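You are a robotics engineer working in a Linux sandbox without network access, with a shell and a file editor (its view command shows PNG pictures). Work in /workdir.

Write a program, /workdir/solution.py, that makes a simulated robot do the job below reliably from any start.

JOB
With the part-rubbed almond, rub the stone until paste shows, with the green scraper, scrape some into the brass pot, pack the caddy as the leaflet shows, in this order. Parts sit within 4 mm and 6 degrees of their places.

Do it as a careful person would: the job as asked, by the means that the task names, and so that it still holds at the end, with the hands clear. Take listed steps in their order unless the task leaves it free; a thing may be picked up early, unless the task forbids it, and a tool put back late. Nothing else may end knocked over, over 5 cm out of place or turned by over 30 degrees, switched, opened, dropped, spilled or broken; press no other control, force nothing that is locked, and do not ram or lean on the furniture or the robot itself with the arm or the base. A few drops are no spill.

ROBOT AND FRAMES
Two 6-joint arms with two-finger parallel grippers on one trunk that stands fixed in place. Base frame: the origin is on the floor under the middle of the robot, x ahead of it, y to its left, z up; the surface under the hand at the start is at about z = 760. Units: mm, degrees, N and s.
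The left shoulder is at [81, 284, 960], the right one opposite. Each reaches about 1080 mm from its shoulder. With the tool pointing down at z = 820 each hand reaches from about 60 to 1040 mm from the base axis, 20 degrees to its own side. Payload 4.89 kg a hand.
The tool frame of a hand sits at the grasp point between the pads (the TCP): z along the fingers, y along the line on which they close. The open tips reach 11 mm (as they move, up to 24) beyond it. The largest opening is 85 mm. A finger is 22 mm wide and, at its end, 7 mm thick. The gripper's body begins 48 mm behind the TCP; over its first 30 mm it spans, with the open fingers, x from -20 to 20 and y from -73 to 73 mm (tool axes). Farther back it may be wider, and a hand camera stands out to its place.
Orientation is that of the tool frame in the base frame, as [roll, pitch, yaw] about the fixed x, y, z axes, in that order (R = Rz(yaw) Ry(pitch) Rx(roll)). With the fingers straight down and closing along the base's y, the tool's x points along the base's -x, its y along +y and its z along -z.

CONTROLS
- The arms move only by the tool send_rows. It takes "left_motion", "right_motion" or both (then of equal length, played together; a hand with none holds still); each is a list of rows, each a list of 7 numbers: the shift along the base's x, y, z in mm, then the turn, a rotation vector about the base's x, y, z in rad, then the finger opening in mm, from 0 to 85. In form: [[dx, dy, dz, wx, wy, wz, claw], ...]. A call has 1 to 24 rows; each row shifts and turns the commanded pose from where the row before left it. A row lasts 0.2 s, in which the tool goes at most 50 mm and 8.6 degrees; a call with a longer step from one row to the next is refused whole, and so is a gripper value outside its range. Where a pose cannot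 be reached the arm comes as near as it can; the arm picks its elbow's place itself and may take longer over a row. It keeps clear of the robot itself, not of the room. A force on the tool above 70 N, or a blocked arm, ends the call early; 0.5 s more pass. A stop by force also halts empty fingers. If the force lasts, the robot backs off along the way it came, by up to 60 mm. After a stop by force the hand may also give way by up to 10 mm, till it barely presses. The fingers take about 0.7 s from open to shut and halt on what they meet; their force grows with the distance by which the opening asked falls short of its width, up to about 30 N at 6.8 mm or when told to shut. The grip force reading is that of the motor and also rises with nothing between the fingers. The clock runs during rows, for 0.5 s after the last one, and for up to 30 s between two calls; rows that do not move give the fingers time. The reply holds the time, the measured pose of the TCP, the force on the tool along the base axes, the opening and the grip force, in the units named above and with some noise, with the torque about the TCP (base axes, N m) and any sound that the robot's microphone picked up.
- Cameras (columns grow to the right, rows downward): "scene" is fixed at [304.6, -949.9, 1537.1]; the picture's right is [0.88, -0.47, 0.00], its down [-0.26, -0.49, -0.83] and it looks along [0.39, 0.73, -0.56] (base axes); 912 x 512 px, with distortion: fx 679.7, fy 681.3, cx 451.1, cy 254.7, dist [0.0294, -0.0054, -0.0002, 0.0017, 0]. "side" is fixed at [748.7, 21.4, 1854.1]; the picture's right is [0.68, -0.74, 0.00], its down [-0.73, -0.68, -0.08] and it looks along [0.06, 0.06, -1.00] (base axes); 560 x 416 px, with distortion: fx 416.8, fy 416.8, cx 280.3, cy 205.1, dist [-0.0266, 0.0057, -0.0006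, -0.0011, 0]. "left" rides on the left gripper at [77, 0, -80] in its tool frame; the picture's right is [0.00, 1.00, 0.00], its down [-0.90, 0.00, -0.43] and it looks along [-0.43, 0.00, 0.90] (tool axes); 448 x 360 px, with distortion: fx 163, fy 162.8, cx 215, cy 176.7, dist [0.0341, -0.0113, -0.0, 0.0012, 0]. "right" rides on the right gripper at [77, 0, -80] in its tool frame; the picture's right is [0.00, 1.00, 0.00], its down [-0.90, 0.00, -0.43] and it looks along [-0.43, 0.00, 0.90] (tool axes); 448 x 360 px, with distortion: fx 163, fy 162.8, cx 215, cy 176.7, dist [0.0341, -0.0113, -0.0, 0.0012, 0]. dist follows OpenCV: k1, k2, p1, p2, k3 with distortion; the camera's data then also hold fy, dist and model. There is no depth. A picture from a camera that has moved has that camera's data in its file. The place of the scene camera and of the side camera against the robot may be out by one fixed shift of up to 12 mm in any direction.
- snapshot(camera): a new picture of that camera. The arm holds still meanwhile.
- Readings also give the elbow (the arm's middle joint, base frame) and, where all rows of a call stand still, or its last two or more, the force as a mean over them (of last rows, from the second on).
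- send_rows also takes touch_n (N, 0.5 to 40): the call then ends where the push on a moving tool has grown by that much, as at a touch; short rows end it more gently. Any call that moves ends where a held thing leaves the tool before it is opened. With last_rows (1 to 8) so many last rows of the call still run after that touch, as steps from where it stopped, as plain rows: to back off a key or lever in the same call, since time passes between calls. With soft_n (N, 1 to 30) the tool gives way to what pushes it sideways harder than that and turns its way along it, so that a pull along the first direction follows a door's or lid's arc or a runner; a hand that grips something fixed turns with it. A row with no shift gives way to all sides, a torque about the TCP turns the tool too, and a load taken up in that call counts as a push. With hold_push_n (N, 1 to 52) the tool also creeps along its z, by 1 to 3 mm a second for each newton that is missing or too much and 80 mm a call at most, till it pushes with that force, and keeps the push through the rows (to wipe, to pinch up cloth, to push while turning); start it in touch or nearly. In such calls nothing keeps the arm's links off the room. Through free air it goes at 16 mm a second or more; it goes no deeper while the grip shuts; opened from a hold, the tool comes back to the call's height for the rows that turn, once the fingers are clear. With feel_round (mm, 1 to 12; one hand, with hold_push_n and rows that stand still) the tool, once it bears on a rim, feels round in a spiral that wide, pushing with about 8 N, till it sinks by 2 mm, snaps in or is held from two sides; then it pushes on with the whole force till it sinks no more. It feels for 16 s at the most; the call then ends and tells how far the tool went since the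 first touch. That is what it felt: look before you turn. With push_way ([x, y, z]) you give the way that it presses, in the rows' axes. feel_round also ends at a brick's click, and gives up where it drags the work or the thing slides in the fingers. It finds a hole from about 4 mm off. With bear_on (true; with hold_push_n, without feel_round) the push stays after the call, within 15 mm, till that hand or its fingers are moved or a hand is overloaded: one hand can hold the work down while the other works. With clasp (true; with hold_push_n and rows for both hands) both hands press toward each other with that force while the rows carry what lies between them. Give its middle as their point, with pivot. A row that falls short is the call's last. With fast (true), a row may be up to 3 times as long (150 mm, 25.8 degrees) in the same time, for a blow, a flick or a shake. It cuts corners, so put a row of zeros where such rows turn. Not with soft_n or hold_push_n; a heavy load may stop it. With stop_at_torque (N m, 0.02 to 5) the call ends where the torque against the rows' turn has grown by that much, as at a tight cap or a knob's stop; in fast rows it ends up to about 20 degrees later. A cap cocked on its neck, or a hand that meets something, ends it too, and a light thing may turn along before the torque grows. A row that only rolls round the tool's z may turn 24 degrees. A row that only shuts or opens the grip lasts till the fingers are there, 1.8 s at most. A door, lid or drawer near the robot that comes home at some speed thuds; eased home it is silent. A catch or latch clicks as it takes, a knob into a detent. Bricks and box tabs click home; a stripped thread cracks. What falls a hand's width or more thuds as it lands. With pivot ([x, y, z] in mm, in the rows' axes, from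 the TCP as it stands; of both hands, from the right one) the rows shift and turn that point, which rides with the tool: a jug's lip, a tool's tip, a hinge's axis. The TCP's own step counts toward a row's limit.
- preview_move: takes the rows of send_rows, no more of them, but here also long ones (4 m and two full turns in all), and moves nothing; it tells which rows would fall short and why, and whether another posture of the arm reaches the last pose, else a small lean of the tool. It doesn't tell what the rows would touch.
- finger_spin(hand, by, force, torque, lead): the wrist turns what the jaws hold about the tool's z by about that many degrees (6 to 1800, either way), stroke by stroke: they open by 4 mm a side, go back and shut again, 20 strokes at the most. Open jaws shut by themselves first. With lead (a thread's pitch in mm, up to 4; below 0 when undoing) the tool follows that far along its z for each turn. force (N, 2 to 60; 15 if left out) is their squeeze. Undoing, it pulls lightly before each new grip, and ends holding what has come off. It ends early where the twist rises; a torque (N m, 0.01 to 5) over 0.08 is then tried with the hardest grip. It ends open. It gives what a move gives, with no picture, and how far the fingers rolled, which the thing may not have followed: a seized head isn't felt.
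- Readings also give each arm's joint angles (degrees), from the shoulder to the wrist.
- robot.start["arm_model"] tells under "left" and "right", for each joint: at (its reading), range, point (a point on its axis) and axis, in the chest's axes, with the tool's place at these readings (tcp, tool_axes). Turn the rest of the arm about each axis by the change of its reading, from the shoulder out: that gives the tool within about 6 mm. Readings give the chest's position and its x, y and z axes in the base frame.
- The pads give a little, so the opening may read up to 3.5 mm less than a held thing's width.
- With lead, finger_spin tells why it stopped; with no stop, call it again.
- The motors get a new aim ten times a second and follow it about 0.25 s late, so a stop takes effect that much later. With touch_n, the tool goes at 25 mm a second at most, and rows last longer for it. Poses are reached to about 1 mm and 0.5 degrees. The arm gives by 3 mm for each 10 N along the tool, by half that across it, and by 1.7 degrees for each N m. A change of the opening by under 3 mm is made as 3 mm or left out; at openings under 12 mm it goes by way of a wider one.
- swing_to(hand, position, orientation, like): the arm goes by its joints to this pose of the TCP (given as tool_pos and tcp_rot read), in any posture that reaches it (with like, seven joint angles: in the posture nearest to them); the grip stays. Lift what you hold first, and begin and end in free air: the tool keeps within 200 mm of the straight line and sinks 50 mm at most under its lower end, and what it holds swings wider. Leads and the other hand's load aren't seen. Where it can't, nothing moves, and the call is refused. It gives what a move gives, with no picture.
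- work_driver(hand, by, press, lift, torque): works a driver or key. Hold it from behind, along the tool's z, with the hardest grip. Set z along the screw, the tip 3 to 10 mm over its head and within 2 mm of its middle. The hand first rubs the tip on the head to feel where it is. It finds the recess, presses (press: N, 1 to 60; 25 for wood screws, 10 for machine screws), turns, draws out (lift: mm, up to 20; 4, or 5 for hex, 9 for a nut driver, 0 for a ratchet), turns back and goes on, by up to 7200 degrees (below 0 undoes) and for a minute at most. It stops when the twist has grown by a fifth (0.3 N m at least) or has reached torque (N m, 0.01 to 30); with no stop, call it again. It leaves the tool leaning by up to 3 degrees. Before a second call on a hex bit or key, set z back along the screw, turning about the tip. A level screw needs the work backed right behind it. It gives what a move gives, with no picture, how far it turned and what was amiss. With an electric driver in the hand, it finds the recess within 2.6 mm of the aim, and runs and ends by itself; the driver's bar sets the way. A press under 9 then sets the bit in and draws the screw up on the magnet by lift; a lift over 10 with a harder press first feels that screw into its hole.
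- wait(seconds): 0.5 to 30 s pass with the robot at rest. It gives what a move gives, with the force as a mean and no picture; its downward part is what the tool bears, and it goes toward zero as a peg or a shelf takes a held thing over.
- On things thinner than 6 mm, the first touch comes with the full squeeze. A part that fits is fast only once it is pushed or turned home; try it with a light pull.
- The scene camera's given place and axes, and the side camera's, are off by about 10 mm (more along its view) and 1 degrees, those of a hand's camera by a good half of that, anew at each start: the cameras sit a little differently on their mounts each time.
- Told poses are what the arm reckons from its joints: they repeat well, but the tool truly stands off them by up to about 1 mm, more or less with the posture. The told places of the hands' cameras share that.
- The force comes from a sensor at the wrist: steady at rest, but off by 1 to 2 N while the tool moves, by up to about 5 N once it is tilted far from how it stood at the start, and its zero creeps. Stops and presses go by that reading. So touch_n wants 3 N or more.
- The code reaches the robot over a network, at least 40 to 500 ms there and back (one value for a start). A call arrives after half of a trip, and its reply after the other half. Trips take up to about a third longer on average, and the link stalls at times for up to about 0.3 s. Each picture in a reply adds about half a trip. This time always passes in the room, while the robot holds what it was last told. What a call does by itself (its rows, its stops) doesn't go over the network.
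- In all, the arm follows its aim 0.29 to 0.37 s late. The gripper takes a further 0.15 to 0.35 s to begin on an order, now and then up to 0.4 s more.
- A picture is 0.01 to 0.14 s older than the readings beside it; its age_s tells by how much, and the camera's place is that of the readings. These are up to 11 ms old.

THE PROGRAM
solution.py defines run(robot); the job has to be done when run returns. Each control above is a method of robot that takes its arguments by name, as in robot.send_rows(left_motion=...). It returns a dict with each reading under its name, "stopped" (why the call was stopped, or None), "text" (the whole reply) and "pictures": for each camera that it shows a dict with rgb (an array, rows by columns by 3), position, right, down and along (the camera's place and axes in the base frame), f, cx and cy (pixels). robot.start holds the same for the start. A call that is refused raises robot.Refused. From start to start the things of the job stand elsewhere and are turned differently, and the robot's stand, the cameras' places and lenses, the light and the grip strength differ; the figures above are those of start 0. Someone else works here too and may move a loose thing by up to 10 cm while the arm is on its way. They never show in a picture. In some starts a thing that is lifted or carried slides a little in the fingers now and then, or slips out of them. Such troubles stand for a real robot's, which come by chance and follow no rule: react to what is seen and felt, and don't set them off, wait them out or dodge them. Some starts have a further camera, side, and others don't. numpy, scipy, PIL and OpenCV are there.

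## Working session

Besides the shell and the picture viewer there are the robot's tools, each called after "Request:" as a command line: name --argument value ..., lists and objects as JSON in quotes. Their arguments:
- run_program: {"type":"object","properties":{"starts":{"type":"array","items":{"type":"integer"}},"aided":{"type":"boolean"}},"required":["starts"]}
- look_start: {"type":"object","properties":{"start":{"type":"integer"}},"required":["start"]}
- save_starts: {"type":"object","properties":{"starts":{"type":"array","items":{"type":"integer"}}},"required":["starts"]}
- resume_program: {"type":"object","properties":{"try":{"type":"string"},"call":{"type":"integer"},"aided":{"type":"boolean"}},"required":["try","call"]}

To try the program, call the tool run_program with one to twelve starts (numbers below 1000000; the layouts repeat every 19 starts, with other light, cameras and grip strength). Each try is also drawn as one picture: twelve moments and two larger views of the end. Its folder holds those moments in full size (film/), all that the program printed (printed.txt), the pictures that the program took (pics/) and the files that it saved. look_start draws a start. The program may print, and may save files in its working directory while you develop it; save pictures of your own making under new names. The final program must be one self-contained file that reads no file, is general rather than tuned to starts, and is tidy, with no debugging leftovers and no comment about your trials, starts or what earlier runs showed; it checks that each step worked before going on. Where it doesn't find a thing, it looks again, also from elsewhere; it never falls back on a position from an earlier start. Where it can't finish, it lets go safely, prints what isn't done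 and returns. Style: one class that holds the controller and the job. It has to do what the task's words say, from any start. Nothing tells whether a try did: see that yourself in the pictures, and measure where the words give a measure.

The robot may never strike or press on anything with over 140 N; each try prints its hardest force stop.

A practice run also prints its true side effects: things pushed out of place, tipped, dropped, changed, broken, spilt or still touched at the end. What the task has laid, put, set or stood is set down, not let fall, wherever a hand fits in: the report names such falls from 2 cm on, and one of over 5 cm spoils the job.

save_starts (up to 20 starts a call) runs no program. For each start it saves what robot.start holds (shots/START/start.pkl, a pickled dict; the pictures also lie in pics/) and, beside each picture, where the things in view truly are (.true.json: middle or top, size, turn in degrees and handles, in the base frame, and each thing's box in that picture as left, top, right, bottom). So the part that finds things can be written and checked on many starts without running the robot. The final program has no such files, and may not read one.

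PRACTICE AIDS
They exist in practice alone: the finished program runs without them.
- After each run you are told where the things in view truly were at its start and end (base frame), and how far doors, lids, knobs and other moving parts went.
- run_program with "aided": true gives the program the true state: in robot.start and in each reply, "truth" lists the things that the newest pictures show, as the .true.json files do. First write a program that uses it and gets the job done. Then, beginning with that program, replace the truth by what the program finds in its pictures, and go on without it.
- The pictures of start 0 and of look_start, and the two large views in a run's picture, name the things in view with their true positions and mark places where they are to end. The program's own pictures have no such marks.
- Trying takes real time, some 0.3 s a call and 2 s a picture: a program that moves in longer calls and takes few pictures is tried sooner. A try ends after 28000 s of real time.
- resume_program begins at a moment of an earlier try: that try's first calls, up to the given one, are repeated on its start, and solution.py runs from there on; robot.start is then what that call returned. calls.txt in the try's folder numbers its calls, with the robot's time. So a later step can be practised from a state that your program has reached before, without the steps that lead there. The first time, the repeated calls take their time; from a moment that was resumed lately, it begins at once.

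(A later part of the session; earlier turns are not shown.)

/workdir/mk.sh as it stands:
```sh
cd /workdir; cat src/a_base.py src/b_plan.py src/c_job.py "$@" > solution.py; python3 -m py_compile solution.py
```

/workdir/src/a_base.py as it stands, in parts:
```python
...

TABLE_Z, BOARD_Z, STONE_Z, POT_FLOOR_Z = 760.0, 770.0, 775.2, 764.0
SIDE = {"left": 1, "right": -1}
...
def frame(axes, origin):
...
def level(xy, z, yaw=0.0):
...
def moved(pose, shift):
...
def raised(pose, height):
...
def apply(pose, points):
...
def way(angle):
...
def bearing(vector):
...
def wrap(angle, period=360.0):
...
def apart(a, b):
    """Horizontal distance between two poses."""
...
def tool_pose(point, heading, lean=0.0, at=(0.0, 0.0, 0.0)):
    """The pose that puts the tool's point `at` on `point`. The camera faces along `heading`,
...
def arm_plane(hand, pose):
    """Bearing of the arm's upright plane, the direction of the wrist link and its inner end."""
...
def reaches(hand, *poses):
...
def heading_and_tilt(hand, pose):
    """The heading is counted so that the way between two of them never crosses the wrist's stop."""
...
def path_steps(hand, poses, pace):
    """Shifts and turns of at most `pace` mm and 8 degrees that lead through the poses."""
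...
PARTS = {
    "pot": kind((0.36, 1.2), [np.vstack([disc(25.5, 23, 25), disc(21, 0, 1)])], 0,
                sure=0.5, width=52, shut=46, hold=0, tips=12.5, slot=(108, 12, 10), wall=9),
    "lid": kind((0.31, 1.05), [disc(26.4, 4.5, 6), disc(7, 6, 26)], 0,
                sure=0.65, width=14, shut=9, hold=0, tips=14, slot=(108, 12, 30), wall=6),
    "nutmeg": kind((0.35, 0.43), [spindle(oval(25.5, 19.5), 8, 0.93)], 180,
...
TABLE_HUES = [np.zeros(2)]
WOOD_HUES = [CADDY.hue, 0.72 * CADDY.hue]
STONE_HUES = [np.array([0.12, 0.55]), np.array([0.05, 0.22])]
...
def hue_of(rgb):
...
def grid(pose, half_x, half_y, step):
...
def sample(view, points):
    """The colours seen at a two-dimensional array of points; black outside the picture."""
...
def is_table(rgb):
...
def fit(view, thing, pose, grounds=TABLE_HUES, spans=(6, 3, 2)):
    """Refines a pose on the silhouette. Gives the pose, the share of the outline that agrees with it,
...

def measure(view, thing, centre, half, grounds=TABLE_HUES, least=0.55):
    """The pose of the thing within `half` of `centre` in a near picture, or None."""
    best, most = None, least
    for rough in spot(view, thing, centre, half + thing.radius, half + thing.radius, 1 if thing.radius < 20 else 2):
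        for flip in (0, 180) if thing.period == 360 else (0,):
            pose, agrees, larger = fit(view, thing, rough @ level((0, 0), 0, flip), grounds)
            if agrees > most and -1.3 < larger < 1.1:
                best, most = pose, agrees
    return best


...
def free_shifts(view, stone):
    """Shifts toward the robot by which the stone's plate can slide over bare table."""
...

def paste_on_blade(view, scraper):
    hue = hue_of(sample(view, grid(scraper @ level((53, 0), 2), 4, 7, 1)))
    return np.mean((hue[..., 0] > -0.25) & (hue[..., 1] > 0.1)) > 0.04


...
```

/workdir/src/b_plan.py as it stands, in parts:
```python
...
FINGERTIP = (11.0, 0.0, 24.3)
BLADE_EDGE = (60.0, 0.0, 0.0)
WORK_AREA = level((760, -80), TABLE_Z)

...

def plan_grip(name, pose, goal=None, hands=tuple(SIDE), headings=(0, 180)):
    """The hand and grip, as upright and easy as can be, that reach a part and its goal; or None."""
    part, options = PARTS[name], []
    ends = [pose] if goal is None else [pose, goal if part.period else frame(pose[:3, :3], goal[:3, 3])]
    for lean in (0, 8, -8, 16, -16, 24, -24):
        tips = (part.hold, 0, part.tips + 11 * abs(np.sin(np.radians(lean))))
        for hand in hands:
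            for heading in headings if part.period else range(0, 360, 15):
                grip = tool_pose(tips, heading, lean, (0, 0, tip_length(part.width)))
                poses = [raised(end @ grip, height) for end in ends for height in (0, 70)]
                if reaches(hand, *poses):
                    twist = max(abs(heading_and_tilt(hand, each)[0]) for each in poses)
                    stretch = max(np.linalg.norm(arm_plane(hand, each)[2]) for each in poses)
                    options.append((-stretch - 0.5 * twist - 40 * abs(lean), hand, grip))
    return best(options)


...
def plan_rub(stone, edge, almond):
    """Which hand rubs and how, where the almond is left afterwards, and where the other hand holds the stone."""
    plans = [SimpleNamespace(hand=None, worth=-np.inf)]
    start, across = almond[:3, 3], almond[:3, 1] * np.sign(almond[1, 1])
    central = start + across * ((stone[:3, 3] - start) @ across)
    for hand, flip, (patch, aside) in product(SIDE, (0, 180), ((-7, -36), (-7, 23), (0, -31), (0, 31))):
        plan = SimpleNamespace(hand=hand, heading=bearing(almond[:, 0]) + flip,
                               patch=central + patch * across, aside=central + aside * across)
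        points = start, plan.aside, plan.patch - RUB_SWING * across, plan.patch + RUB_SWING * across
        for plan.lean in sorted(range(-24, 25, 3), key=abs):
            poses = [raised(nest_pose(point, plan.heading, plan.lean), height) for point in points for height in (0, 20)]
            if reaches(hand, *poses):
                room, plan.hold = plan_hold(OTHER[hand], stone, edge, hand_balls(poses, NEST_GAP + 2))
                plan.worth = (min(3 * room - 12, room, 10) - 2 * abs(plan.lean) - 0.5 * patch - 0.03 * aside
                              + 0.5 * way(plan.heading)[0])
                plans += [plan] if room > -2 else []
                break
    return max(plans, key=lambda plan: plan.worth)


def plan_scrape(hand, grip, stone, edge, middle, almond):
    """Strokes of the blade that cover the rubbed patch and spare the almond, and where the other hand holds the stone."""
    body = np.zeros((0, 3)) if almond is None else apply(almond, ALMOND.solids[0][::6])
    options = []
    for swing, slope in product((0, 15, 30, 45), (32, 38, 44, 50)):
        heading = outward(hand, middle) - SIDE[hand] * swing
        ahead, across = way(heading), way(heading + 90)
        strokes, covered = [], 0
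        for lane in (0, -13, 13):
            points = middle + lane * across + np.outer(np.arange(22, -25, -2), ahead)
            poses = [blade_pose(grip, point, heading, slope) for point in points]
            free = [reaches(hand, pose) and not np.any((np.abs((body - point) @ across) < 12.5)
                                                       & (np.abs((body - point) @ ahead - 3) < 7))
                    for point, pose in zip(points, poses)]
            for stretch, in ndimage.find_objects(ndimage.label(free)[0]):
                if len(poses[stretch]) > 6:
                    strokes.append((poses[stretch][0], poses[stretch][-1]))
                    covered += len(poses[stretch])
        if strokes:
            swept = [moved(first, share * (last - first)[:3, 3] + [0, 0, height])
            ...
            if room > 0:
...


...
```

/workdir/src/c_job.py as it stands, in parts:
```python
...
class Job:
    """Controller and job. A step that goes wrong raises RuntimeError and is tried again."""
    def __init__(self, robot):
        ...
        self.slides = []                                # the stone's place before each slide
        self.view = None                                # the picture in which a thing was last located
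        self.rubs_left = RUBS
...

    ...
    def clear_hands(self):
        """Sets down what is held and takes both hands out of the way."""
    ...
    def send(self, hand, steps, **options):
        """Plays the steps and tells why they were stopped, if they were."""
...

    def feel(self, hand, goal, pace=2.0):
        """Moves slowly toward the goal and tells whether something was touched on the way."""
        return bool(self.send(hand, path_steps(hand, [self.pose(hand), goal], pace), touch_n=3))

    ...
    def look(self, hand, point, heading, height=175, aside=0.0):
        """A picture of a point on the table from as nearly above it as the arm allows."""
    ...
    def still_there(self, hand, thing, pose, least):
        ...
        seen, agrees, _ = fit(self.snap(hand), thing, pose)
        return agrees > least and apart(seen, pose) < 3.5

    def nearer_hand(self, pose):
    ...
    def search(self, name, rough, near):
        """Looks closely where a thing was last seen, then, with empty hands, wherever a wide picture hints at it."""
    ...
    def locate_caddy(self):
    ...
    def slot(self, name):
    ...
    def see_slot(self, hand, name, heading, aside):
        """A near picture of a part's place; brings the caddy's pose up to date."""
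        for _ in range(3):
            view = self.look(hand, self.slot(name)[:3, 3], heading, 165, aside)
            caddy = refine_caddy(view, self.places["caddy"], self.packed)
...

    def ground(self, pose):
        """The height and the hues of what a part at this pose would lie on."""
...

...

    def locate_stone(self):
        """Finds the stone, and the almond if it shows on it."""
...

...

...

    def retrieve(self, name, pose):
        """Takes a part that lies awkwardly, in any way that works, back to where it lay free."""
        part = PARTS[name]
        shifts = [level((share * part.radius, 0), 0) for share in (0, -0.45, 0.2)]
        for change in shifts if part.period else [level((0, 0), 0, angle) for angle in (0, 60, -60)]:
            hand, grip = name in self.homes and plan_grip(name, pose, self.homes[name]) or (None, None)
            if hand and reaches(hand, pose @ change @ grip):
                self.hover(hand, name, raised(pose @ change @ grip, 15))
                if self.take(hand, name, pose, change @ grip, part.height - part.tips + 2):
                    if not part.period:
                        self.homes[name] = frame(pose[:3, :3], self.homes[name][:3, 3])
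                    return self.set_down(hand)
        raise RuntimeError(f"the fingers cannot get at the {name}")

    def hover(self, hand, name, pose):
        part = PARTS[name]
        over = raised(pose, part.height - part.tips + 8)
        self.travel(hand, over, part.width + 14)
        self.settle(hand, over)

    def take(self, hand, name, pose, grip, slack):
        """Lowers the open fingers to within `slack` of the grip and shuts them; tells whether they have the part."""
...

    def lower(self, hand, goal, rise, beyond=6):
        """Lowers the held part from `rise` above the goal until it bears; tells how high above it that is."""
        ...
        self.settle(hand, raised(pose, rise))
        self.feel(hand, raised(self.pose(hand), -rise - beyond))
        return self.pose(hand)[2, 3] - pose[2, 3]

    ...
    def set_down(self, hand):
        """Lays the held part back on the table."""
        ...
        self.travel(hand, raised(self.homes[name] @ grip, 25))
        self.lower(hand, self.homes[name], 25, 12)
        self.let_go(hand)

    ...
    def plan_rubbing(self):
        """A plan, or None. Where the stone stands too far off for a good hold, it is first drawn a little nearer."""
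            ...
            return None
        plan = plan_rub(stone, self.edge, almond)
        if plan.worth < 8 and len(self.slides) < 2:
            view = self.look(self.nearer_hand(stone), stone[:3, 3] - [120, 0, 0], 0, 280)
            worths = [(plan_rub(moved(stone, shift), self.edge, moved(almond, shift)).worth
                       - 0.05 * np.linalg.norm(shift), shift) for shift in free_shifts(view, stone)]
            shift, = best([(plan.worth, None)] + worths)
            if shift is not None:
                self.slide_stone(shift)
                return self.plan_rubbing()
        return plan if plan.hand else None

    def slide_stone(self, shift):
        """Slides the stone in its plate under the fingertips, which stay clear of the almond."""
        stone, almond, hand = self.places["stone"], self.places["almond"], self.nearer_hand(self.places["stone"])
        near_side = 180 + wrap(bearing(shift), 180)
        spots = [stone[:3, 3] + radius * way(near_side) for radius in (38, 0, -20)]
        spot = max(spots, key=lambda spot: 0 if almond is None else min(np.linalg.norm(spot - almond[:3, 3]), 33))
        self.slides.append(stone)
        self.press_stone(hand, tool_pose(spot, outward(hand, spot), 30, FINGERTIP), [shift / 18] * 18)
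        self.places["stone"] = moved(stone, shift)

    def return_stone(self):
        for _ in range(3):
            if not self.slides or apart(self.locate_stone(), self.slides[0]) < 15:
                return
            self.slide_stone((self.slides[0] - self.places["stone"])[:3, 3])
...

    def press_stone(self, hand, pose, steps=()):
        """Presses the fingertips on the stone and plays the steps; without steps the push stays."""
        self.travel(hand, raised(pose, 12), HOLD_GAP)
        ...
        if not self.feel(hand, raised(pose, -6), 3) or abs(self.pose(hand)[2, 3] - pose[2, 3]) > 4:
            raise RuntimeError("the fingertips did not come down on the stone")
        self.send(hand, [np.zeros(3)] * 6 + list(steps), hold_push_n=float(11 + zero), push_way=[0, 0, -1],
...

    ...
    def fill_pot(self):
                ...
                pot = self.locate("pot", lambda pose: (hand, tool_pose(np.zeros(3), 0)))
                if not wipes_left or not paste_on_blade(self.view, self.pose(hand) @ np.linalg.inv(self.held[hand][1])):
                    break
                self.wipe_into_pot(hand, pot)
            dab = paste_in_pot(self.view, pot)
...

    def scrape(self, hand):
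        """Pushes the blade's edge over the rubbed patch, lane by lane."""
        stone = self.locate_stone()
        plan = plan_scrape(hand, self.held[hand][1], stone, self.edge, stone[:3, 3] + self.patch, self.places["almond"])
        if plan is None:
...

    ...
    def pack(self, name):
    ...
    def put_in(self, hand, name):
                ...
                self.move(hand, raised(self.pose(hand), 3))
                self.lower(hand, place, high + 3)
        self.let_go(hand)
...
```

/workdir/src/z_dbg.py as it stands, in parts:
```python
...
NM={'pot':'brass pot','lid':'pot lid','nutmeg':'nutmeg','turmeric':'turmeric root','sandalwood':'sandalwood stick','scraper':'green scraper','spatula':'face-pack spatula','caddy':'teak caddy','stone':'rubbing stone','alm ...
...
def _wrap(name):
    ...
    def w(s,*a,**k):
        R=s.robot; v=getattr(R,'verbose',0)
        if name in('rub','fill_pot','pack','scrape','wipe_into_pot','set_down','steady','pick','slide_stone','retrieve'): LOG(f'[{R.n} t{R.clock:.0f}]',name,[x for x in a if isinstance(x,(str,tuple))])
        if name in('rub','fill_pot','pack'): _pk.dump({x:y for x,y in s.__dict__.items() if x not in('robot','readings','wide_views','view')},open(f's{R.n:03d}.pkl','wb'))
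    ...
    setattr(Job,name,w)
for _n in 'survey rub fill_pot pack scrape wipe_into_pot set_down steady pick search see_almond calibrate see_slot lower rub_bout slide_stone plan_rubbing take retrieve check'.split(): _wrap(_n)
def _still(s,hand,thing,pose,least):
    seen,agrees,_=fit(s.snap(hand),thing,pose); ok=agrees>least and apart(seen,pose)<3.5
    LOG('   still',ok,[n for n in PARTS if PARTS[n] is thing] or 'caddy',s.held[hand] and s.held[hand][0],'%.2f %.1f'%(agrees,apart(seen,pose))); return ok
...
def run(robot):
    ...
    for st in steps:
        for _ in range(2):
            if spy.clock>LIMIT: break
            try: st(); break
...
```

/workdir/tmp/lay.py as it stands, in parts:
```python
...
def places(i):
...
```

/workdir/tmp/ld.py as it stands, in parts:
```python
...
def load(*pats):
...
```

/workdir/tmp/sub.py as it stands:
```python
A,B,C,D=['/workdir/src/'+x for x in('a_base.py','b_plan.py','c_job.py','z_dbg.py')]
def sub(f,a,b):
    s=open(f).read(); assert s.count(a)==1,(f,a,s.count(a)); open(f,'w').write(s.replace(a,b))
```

```bash
cd /workdir && grep -A34 -m1 "pack \['lid'\]" runs/046_start43/log.txt | cut -c1-130; grep -A12 -m1 "pack \['lid'\]" runs/046_start48/log.txt | cut -c1-130; grep -h still runs/046*/log.txt | awk '{k=$2" "$3" "$4; n[k]++; if(!(k in m)||$5<m[k])m[k]=$5; if($6>x[k])x[k]=$6} END{for(k in n)print k,n[k],m[k],x[k]}' | sort; cd tmp; python3 jumps.py 046 | sed "s/'fluted[^']*',\? \?//g" | grep -v '\[\]$'
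```

```text
[143 t320] pack ['lid']
[143 t320] pick ['lid']
  found 147 lid off [0.5 0.4] yaw -111.0 foot 0.0 tilt 0 
   still True ['lid'] None 0.88 1.1
     150 [687.6, -417.1, 797.9] [0.2, -0.6, -0.2] 28.4 0.1 
     151 [687.6, -417.1, 797.9] [0.1, -0.4, -0.1] 14.0 16.8 
   take True
  !! 152 [] stopped in row 3 (right hand): the held thing left the tool; the commanded pose is now the measured one
  FAIL 152 the lid slipped out of the fingers
[153 t336] pack ['lid']
[153 t336] pick ['lid']
  found 155 lid off [0.1 0.3] yaw -112.0 foot 0.0 tilt 0 
   still True ['lid'] None 0.88 1.0
     158 [687.8, -416.7, 798.6] [0.0, -0.4, -0.4] 28.1 0.1 
     159 [687.8, -416.8, 798.6] [0.1, -0.4, -0.6] 14.0 19.5 
   take True
  !! 161 [] stopped in row 10 (right hand): the held thing left the tool; the commanded pose is now the measured one
  FAIL 161 the lid slipped out of the fingers
[162 t352] pack ['lid']
[162 t352] pick ['lid']
  FAIL 201 the lid is not to be seen
[202 t424] pack ['lid']
[202 t424] pick ['lid']
  FAIL 231 the lid is not to be seen
[232 t478] pack ['lid']
[232 t478] pick ['lid']
  FAIL 261 the lid is not to be seen
[262 t533] pack ['lid']
[262 t533] pick ['lid']
  FAIL 291 the lid is not to be seen
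[292 t588] pack ['lid']
[292 t588] pick ['lid']
  FAIL 321 the lid is not to be seen
[322 t640] pack ['lid']
[322 t640] pick ['lid']
[129 t285] pack ['lid']
[129 t285] pick ['lid']
  found 131 lid off [ 1.  -0.1] yaw -95.0 foot 0.0 tilt 0 
   still True ['lid'] None 0.88 1.2
     135 [663.5, -342.4, 798.2] [-0.2, 0.1, 0.1] 28.0 0.1 
     136 [663.5, -342.5, 798.2] [-0.4, -0.1, 0.2] 14.0 19.6 
   take True
  !! 137 [] stopped in row 3 (right hand): the held thing left the tool; the commanded pose is now the measured one
  FAIL 137 the lid slipped out of the fingers
[138 t298] pack ['lid']
[138 t298] pick ['lid']
  found 142 lid off [0.8 0.7] yaw -101.0 foot 0.0 tilt 0 
   still True ['lid'] None 0.87 0.8
False ['pot'] None 1 0.00 
False ['pot'] scraper 7 0.24 13.5
False caddy nutmeg 3 0.33 4.3
False caddy spatula 6 0.39 7.3
False caddy turmeric 3 0.38 5.0
True ['lid'] None 12 0.86 1.4
True ['nutmeg'] None 9 1.00 1.1
True ['pot'] None 10 0.65 1.6
True ['pot'] scraper 20 0.22 3.3
True ['sandalwood'] None 9 0.89 1.8
True ['scraper'] None 20 0.54 1.1
True ['spatula'] None 9 0.93 1.1
True ['turmeric'] None 9 1.00 0.9
True caddy lid 9 0.52 1.8
True caddy nutmeg 8 0.39 3.1
True caddy pot 10 0.42 2.0
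True caddy sandalwood 9 0.30 1.5
True caddy scraper 9 0.35 1.6
True caddy spatula 7 0.38 1.5
True caddy turmeric 8 0.38 3.2
046_start39 ['teak caddy [758. -52.]->[675.  -9.] at v621_locate_stone.pkl tool [ 898. -190.  869.] -> [919. 146. 870.]', ]
046_start47 ['brass pot [ 870. -246.]->[ 910. -208.] at v128_pick.pkl tool [ 930. -248.  856.] -> [ 871. -247.  813.]']
046_start48 ['pot lid [ 664. -343.]->[ 661. -310.] at v140_locate.pkl tool [ 663. -343.  818.] -> [ 723. -343.  855.]']
```

```bash
cd /workdir && awk '/^     (4[4-9]|5[0-3]) /' runs/046_start39/log.txt | cut -c1-100; sed -n '/^\[540 t868/,/^\[559/p' runs/046_start39/log.txt | cut -c1-100;  sed -n '/^\[611 t1022/,/^\[69/p' runs/046_start39/log.txt | grep -v '^     6[3-9]'| cut -c1-100 | head -40; cd tmp; python3 - <<'E'
from ld import *
ims=[]
for p,v in load(*[f'046_start39/v{n}*' for n in (540,559,561,563,569,571,573,613,621)]):
    im=p['rgb'][:,:,::-1].copy(); cv2.putText(im,p['id']+' lean %d'%np.degrees(np.arccos(-p['tool'][2,2]))+str(p['tool'][:3,3].round()),(2,12),0,0.45,(0,0,255)); ims.append(im)
while len(ims)%3: ims.append(0*ims[0])
cv2.imwrite('o.png',np.vstack([np.hstack(ims[i:i+3]) for i in range(0,len(ims),3)]))
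E
```

```text
     44 [927.7, 61.4, 814.9] [0.0, 0.7, 0.4] 16.4 0.1 
     45 [928.1, 62.4, 816.7] [0.1, 0.1, 0.2] 16.4 0.0 
     46 [927.3, 62.4, 815.0] [0.2, 0.2, 0.3] 16.4 0.0 
     47 [927.4, 62.5, 805.3] [0.1, -0.1, 0.3] 16.4 0.0 
     48 [927.0, 62.4, 805.8] [0.3, -0.1, 0.4] 8.8 0.0 
     49 [927.2, 61.7, 804.2] [-0.1, 0.5, 0.7] 8.8 0.1 touch
     50 [929.8, 67.4, 803.7] [-0.5, -0.3, 1.6] 9.2 0.5 
     51 [931.5, 72.5, 805.4] [-0.2, 0.0, 1.1] 7.6 0.2 touch
     52 [926.4, 67.4, 805.8] [-0.1, 0.2, 0.3] 7.6 0.0 
     53 [926.2, 68.6, 805.1] [-0.4, 0.4, 1.9] 7.6 1.1 
[540 t868] steady ['right']
     541 [958.6, -10.8, 879.9] [2.1, 2.1, -1.2] 14.0 24.9 
     542 [895.9, 126.6, 811.9] [1.3, 2.5, 1.8] 13.2 0.1 
     543 [896.2, 127.6, 800.4] [1.6, 2.8, 2.6] 13.2 0.0 touch
     544 [896.2, 127.8, 800.2] [0.0, 2.8, 12.6] 13.2 0.5 
     545 [1008.7, 69.3, 856.0] [1.7, 2.4, -0.8] 14.0 24.5 
     546 [1009.0, 69.3, 843.6] [2.1, 2.0, -0.6] 14.0 25.3 touch
     547 [976.6, 52.9, 843.7] [3.2, 3.0, 1.8] 14.0 25.0 
     548 [1015.4, 57.9, 855.2] [1.6, 1.6, -0.5] 14.0 24.9 
     549 [1015.4, 58.2, 838.1] [2.3, 1.9, 0.1] 14.0 24.9 touch
     550 [985.0, 38.7, 838.1] [7.6, -2.1, 1.4] 14.0 24.5 
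     551 [1003.3, 80.1, 854.0] [10.1, -2.1, -0.2] 14.8 25.1 
     552 [1004.4, 79.7, 849.6] [3.9, 1.0, -2.1] 14.4 25.1 touch
     553 [974.2, 62.8, 851.1] [9.2, -0.9, -1.5] 14.8 24.4 
     554 [973.2, 63.4, 865.7] [5.4, 0.0, -2.0] 14.4 24.8 
     555 [958.2, -10.1, 878.5] [2.6, 2.7, -1.0] 14.4 25.0 
     556 [896.1, 127.3, 848.3] [1.4, 3.0, 1.4] 12.8 0.0 
     557 [469.6, 589.2, 1000.0] [0.1, 0.4, 0.4] 85.2 0.1 
  found 559 pot off [0.  0.7] yaw -91.0 foot 0.0 tilt 0 
   paste_on_blade True
[559 t912] wipe_into_pot ['right']
[611 t1022] wipe_into_pot ['right']
  in hand scraper off [-4.8 -0.3] yaw -0.2 foot -38.7 tilt 34
     612 [898.1, -189.7, 868.9] [3.7, 0.8, -1.2] 14.0 25.1 
   still True ['pot'] scraper 0.30 0.9
     614 [898.2, -189.8, 862.5] [3.8, 1.3, -0.4] 14.0 24.4 touch
  FAIL 614 the blade did not meet the pot's floor
[614 t1027] set_down ['right']
  in hand scraper off [-8.8 -0.8] yaw 0.4 foot -28.0 tilt 25
     616 [743.0, 149.4, 813.3] [0.0, -1.0, 0.2] 14.0 25.4 touch
  high 27.5
[619 t1039] fill_pot []
  found 621 stone off [2.5 3.2] yaw -65.0 foot -12.2 tilt 0 almond off [-0.2 -2.1] yaw -2.3 foot -12
  found 624 pot off [-0.2  0.3] yaw -118.0 foot 0.0 tilt 0 
[624 t1052] pick ['scraper']
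  found 626 scraper off [-0.5 -0.2] yaw -0.8 foot 0.0 tilt 0 
   still True ['scraper'] None 0.90 0.8
     629 [756.5, 156.4, 786.5] [-0.7, -0.6, 0.6] 28.4 0.0 
   take True
[630 t1060] scrape ['right']
  in hand scraper off [-0.5 -0.5] yaw 0.3 foot 0.0 tilt 0
  found 633 stone off [3.5 0.5] yaw -65.0 foot -12.2 tilt 0 n/a
[633 t1065] steady ['right']
  found 652 pot off [0.2 0.4] yaw -118.0 foot 0.0 tilt 0 
   paste_on_blade True
[652 t1111] wipe_into_pot ['right']
  in hand scraper off [-1.1 -0.4] yaw -0.3 foot 0.0 tilt 0
   still True ['pot'] scraper 0.24 1.0
  found 661 pot off [-0.2  0.2] yaw -118.0 foot 0.0 tilt 0 
   paste_on_blade True
[661 t1139] wipe_into_pot ['right']
  in hand scraper off [-0.7 -0.6] yaw -0.1 foot -0.9 tilt 1
   still True ['pot'] scraper 0.22 1.1
  found 670 pot off [0.2 0.2] yaw -118.0 foot 0.0 tilt 0 
   paste_on_blade True
[670 t1167] wipe_into_pot ['right']
  in hand scraper off [-1.3 -0.7] yaw 0.1 foot -2.5 tilt 3
   still True ['pot'] scraper 0.22 0.9
  found 679 pot off [0.4 0.6] yaw -118.0 foot 0.0 tilt 0 
   paste_in_pot 9.13220620552083
[679 t1195] set_down ['right']
```

View /workdir/tmp/o.png

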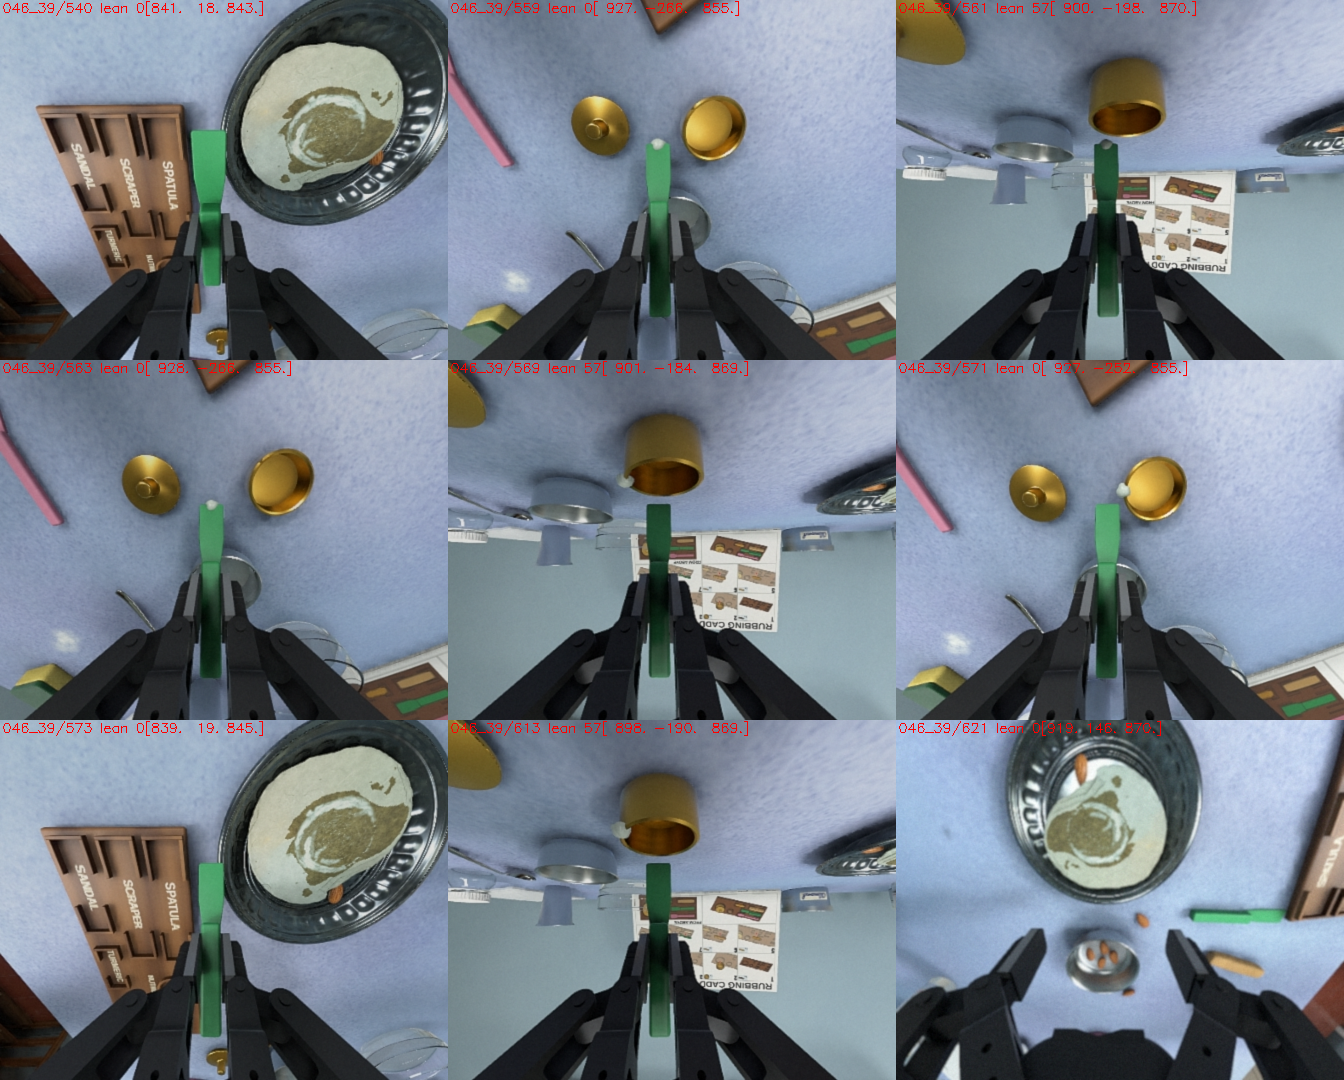

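```bash
cd /workdir/tmp; python3 - <<'E'
from sub import *
# vision
sub(A,'TABLE_Z, BOARD_Z, STONE_Z, POT_FLOOR_Z = 760.0, 770.0, 775.2, 764.0','TABLE_Z, BOARD_Z, WALL_Z, STONE_Z, POT_FLOOR_Z = 760.0, 770.0, 776.0, 775.2, 764.0')
sub(A,'''def measure(view, thing, centre, half, grounds=TABLE_HUES, least=0.55):
    """The pose of the thing within `half` of `centre` in a near picture, or None."""
    best, most = None, least
    for rough in spot(view, thing, centre, half + thing.radius, half + thing.radius, 1 if thing.radius < 20 else 2):
        for flip in (0, 180) if thing.period == 360 else (0,):
            pose, agrees, larger = fit(view, thing, rough @ level((0, 0), 0, flip), grounds)
            if agrees > most and -1.3 < larger < 1.1:
''','''def measure(view, thing, centre, half, grounds=TABLE_HUES, least=0.55, lifts=(0,), taken=()):
    """The pose of the thing within `half` of `centre` in a near picture, or None.
    It may lie higher than `centre` by any of the lifts, but not at a place that is taken."""
    best, most = None, least
    for rough in spot(view, thing, centre, half + thing.radius, half + thing.radius, 1 if thing.radius < 20 else 2):
        for flip, lift in product((0, 180) if thing.period == 360 else (0,), lifts):
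            pose, agrees, larger = fit(view, thing, rough @ level((0, 0), lift, flip), grounds)
            if agrees > most and -1.3 < larger < 1.1 and all(apart(pose, place) > 12 for place in taken):
''')
sub(A,'''def paste_on_blade(view, scraper):''','''def room_for_caddy(view, caddy, shift):
    """Whether the table is bare where the caddy would come to stand."""
    points = grid(moved(caddy, shift), 156, 66, 2)
    new = (np.abs(apply(np.linalg.inv(caddy), points))[..., :2] > (166, 68)).any(axis=2)
    return is_table(sample(view, points))[new].mean() > 0.99


def lies_in_hand(view, scraper):
    """Whether the held scraper's handle ends where it should; it does not once the scraper has tipped in the fingers."""
    green = hue_of(sample(view, grid(scraper @ level((-60, 0), 13), 24, 2, 1)))[..., 0] < -0.3
    return 0.2 < green.mean() < 0.85


def paste_on_blade(view, scraper):''')
# plans
sub(B,'''                plan.worth = (min(3 * room - 12, room, 10) - 2 * abs(plan.lean) - 0.5 * patch - 0.03 * aside
                              + 0.5 * way(plan.heading)[0])
''','''                plan.worth = (min(3 * room - 12, room, 10) - 2 * abs(plan.lean) - 0.5 * patch - 0.03 * aside
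                              + 0.5 * way(plan.heading)[0] - 0.5 * max(stretch(hand, poses) - 802, 0))
''')
sub(B,'''                    stretch = max(np.linalg.norm(arm_plane(hand, each)[2]) for each in poses)
                    options.append((-stretch - 0.5''','''                    options.append((-stretch(hand, poses) - 0.5''')
sub(B,'''def plan_grip(name''','''def stretch(hand, poses):
    return max(np.linalg.norm(arm_plane(hand, pose)[2]) for pose in poses)


def plan_grip(name''')
sub(B,'''            free = [reaches(hand, pose) and not np.any((np.abs((body - point) @ across) < 12.5)
                                                       & (np.abs((body - point) @ ahead - 3) < 7))
                    for point, pose in zip(points, poses)]
            for stretch, in ndimage.find_objects(ndimage.label(free)[0]):
                if len(poses[stretch]) > 6:
                    strokes.append((poses[stretch][0], poses[stretch][-1]))
                    covered += len(poses[stretch])
''','''            free = [reaches(hand, pose) and np.linalg.norm(point - stone[:3, 3]) < 38
                    and not np.any((np.abs((body - point) @ across) < 12.5) & (np.abs((body - point) @ ahead - 3) < 7))
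                    for point, pose in zip(points, poses)]
            for piece, in ndimage.find_objects(ndimage.label(free)[0]):
                if len(poses[piece]) > 6:
                    strokes.append((poses[piece][0], poses[piece][-1]))
                    covered += len(poses[piece])
''')
sub(B,'''WORK_AREA =''','''CADDY_SHIFT = np.array([-42.0, 0.0, 0.0])
WORK_AREA =''')
# job
s=open(C).read()
i=s.index('    def ground(self'); j=s.index('    def locate_stone')
s=s[:i]+'''    def on_table(self, pose):
        """Whether a part at this pose would lie clear of the caddy and the stone's plate."""
        x, y, _ = np.abs(apply(np.linalg.inv(self.places["caddy"]), pose[:3, 3]))
        return (x > 155 or y > 65) and not ("stone" in self.places and apart(pose, self.places["stone"]) < 90)

    def locate(self, name, planner):
        """The exact pose of a loose part, seen by the hand that `planner` would take it with."""
        part = PARTS[name]

        def near(guess):
            hand, grip = planner(guess) or (self.nearer_hand(guess), tool_pose(np.zeros(3), 0))
            self.view = self.look(hand, guess[:3, 3], heading_and_tilt(hand, guess @ grip)[0], 175,
                                  45 if self.held[hand] else 0)
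            found = measure(self.view, part, level(guess[:2, 3], TABLE_Z), 110, TABLE_HUES, part.sure)
            if name in self.homes and (found is None or not self.on_table(found)):
                found = measure(self.view, part, level(guess[:2, 3], BOARD_Z), 90, TABLE_HUES + WOOD_HUES + STONE_HUES,
                                part.sure - 0.2, (0, 6), [self.slot(other) for other in self.packed])
            if found is not None and part.period == 180:
                found = level(found[:2, 3], found[2, 3], wrap(bearing(found[:, 0]), 180))
            return found

        return self.search(name, lambda view: spot(view, part, WORK_AREA, 340, 660, 2.5), near)

'''+s[j:]
i=s.index('    def retrieve(self'); j=s.index('    def hover(')
s=s[:i]+'''    def retrieve(self, name, pose):
        """Takes a part that lies awkwardly, in any way that works, back to where it lay free."""
        part = PARTS[name]
        changes = [level((share * part.radius, 0), 0) if part.period else level((0, 0), 0, 130 * share)
                   for share in (0, -0.45, 0.2)]
        heights = (BOARD_Z, TABLE_Z) if self.on_table(pose) else (WALL_Z, BOARD_Z, TABLE_Z + 3)
        for change, height in product(changes if name in self.homes else [], heights):
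            pose = raised(pose, height - pose[2, 3])
            hand, grip = plan_grip(name, pose, self.homes[name]) or (None, None)
            if hand and reaches(hand, pose @ change @ grip):
                self.hover(hand, name, raised(pose @ change @ grip, WALL_Z + 4 - height))
                if self.take(hand, name, pose, change @ grip, part.height - part.tips + 2):
                    if not part.period:
                        self.homes[name] = frame(pose[:3, :3], self.homes[name][:3, 3])
                    return self.set_down(hand)
        raise RuntimeError(f"the fingers cannot get at the {name}")

'''+s[j:]
i=s.index('        plan = plan_rub(stone, self.edge, almond)'); j=s.index('    def slide_stone')
s=s[:i]+'''        plan = plan_rub(stone, self.edge, almond)
        if plan.worth < 8 and len(self.slides) < 2:
            view = self.look(self.nearer_hand(stone), stone[:3, 3] - [120, 0, 0], 0, 280)
            options = [(plan.worth, plan.worth, None)]
            for shift in free_shifts(view, stone):
                worth = plan_rub(moved(stone, shift), self.edge, moved(almond, shift)).worth
                options.append((worth - 0.05 * np.linalg.norm(shift), worth, shift))
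            worth, shift = best(options)
            if worth < 3 and not self.room_made:
                self.make_room()
                return self.plan_rubbing()
            if shift is not None:
                self.slide_stone(shift)
                return self.plan_rubbing()
        return plan if plan.hand else None

    def make_room(self):
        """Slides the caddy a little toward the robot, out of the stone's way."""
        caddy, self.room_made = self.locate_caddy(), True
        hand, spot = self.nearer_hand(caddy), apply(caddy, (4, -6, BOARD_Z - TABLE_Z))
        if room_for_caddy(self.look(hand, spot - [80, 0, 0], 0, 280), caddy, CADDY_SHIFT):
            self.press(hand, tool_pose(spot, 0, 30, FINGERTIP), [CADDY_SHIFT / 12] * 12)
            self.locate_caddy()

'''+s[j:]
s=s.replace('self.press_stone(','self.press(').replace('def press_stone(','def press(')
open(C,'w').write(s)
sub(C,'"""Presses the fingertips on the stone and plays','"""Presses the fingertips down at this pose and plays')
sub(C,'the fingertips did not come down on the stone','the fingertips did not come down at the height they should')
sub(C,'''        self.view = None    ''','''        self.room_made = False
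        self.view = None    ''')
sub(C,'apart(seen, pose) < 3.5','apart(seen, pose) < max(3.8, thing.radius / 16)')
sub(D,'apart(seen,pose)<3.5','apart(seen,pose)<max(3.8,thing.radius/16)')
sub(C,'''    def feel(self, hand, goal, pace=2.0):''','''    def feel(self, hand, goal, pace=2.0, force=3):''')
sub(C,'pace), touch_n=3))','pace), touch_n=force))')
sub(C,'''    def lower(self, hand, goal, rise, beyond=6):''','''    def lower(self, hand, goal, rise, beyond=6, force=3):''')
sub(C,'-rise - beyond))','-rise - beyond), force=force)')
sub(C,'''        self.lower(hand, self.homes[name], 25, 12)
''','''        high = self.lower(hand, self.homes[name], 25, 14)
        if high > 6:    # it may hang askew in the fingers
            self.lower(hand, self.homes[name], high + 2, 0, 8)
''')
sub(C,'self.lower(hand, place, high + 3)','self.lower(hand, place, high + 3, 1, 7)')
sub(C,'''                if not wipes_left or not paste_on_blade(self.view, self.pose(hand) @ np.linalg.inv(self.held[hand][1])):
                    break
''','''                if not wipes_left or not paste_on_blade(self.view, self.held_scraper(hand)):
                    break
''')
sub(C,'''    def scrape(self, hand):
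        """Pushes the blade's edge over the rubbed patch, lane by lane."""
        stone = self.locate_stone()
''','''    def held_scraper(self, hand):
        """The scraper's pose, checked in the hand's last picture."""
        scraper = self.pose(hand) @ np.linalg.inv(self.held[hand][1])
        if not lies_in_hand(self.view, scraper):
            raise RuntimeError("the scraper has tipped in the fingers")
        return scraper

    def scrape(self, hand):
        """Pushes the blade's edge over the rubbed patch, lane by lane."""
        stone = self.locate_stone()
        self.held_scraper(hand)
''')
sub(D,"'slide_stone','retrieve')","'slide_stone','retrieve','make_room')")
sub(D,"take retrieve check'","take retrieve check make_room'")
E
cd ..; cat > src/z_plan.py <<'E'
def drops(job,spy):
    import sys
    rng=np.random.default_rng(int(job.mount['left'][0]*1000)%9973); done=set(); mv=Job.move
    def move(s,hand,*goals,pace=45):
        h=s.held[hand]
        if h and h[0] not in done and apart(s.pose(hand),goals[-1])>60:
            done.add(h[0]); st=path_steps(hand,[s.pose(hand),*goals],pace)
            s.send(hand,st[:int(len(st)*rng.uniform(0.35,0.95))]); s.grip(hand,PARTS[h[0]].width+8)
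        return mv(s,hand,*goals,pace=pace)
    Job.move=move
    for n in PARTS:
        for k in range(3):
            try: job.pack(n); break
            except (RuntimeError,spy.Refused) as e:
                t=spy.T[NM[n]]
                if k: print(n,spy.n,e,t['centre'],t['tilt'])
                job.clear_hands()
        else: job.packed.append(n)
    job.clear_hands()
PLAN={'*':drops,1:12}; LIMIT=900
E
sh mk.sh src/z_dbg.py src/z_plan.py; cd tmp; python3 - <<'E'
from ld import *
import collections
R=collections.defaultdict(list)
for p,v in load('04[46]_*/v*_locate.pkl','04[46]_*/v*_locate_stone.pkl'):
    if p['held'] and p['held'][0]=='scraper':
        s=p['tool']@np.linalg.inv(p['held'][1]); g=(hue_of(sample(v, grid(s @ level((-60, 0), 13), 24, 2, 1)))[..., 0] < -0.3).mean()
        R[p['truth']['green scraper']['tilt']].append(round(float(g),2))
for k in sorted(R): print(k,len(R[k]),min(R[k]),max(R[k]))
for p,v in list(load('046_start43/v16*_locate.pkl'))[:2]:
    g=p['places']['lid']; f=measure(v,PARTS['lid'],level(g[:2,3],BOARD_Z),90,TABLE_HUES+WOOD_HUES+STONE_HUES,0.45,(0,6)); print(g[:2,3],f if f is None else f[:3,3],p['truth']['pot lid'])
E
```

```text
0 27 0.45 0.53
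1 15 0.45 0.51
2 14 0.37 0.47
3 6 0.35 0.45
4 3 0.37 0.41
5 4 0.27 0.39
6 1 0.45 0.45
7 1 0.49 0.49
8 2 0.51 0.51
33 2 1.0 1.0
34 2 1.0 1.0
35 1 1.0 1.0
36 1 1.0 1.0
37 2 1.0 1.0
[ 657.  -164.1] [ 665.3 -226.8  776. ] {'name': 'pot lid', 'centre': [665.0, -226.0, 789.0], 'size': [53.0, 53.0, 26.0], 'yaw': -114.0, 'tilt': 0, 'foot_top_z': [776.0, 802.0]}
[ 657.  -164.1] None {'name': 'pot lid', 'centre': [665.0, -226.0, 789.0], 'size': [53.0, 53.0, 26.0], 'yaw': -114.0, 'tilt': 0, 'foot_top_z': [776.0, 802.0]}
```

```bash
cd /workdir/tmp; python3 - <<'E'
from sub import *
sub(A,'0.2 < green.mean()','0.1 < green.mean()')
sub(C,'''        for _ in range(3):
            self.scrape(hand)''','''        for _ in range(2):
            self.scrape(hand)''')
E
cd ..; sh mk.sh src/z_dbg.py src/z_plan.py
```

```text
(no output)
```

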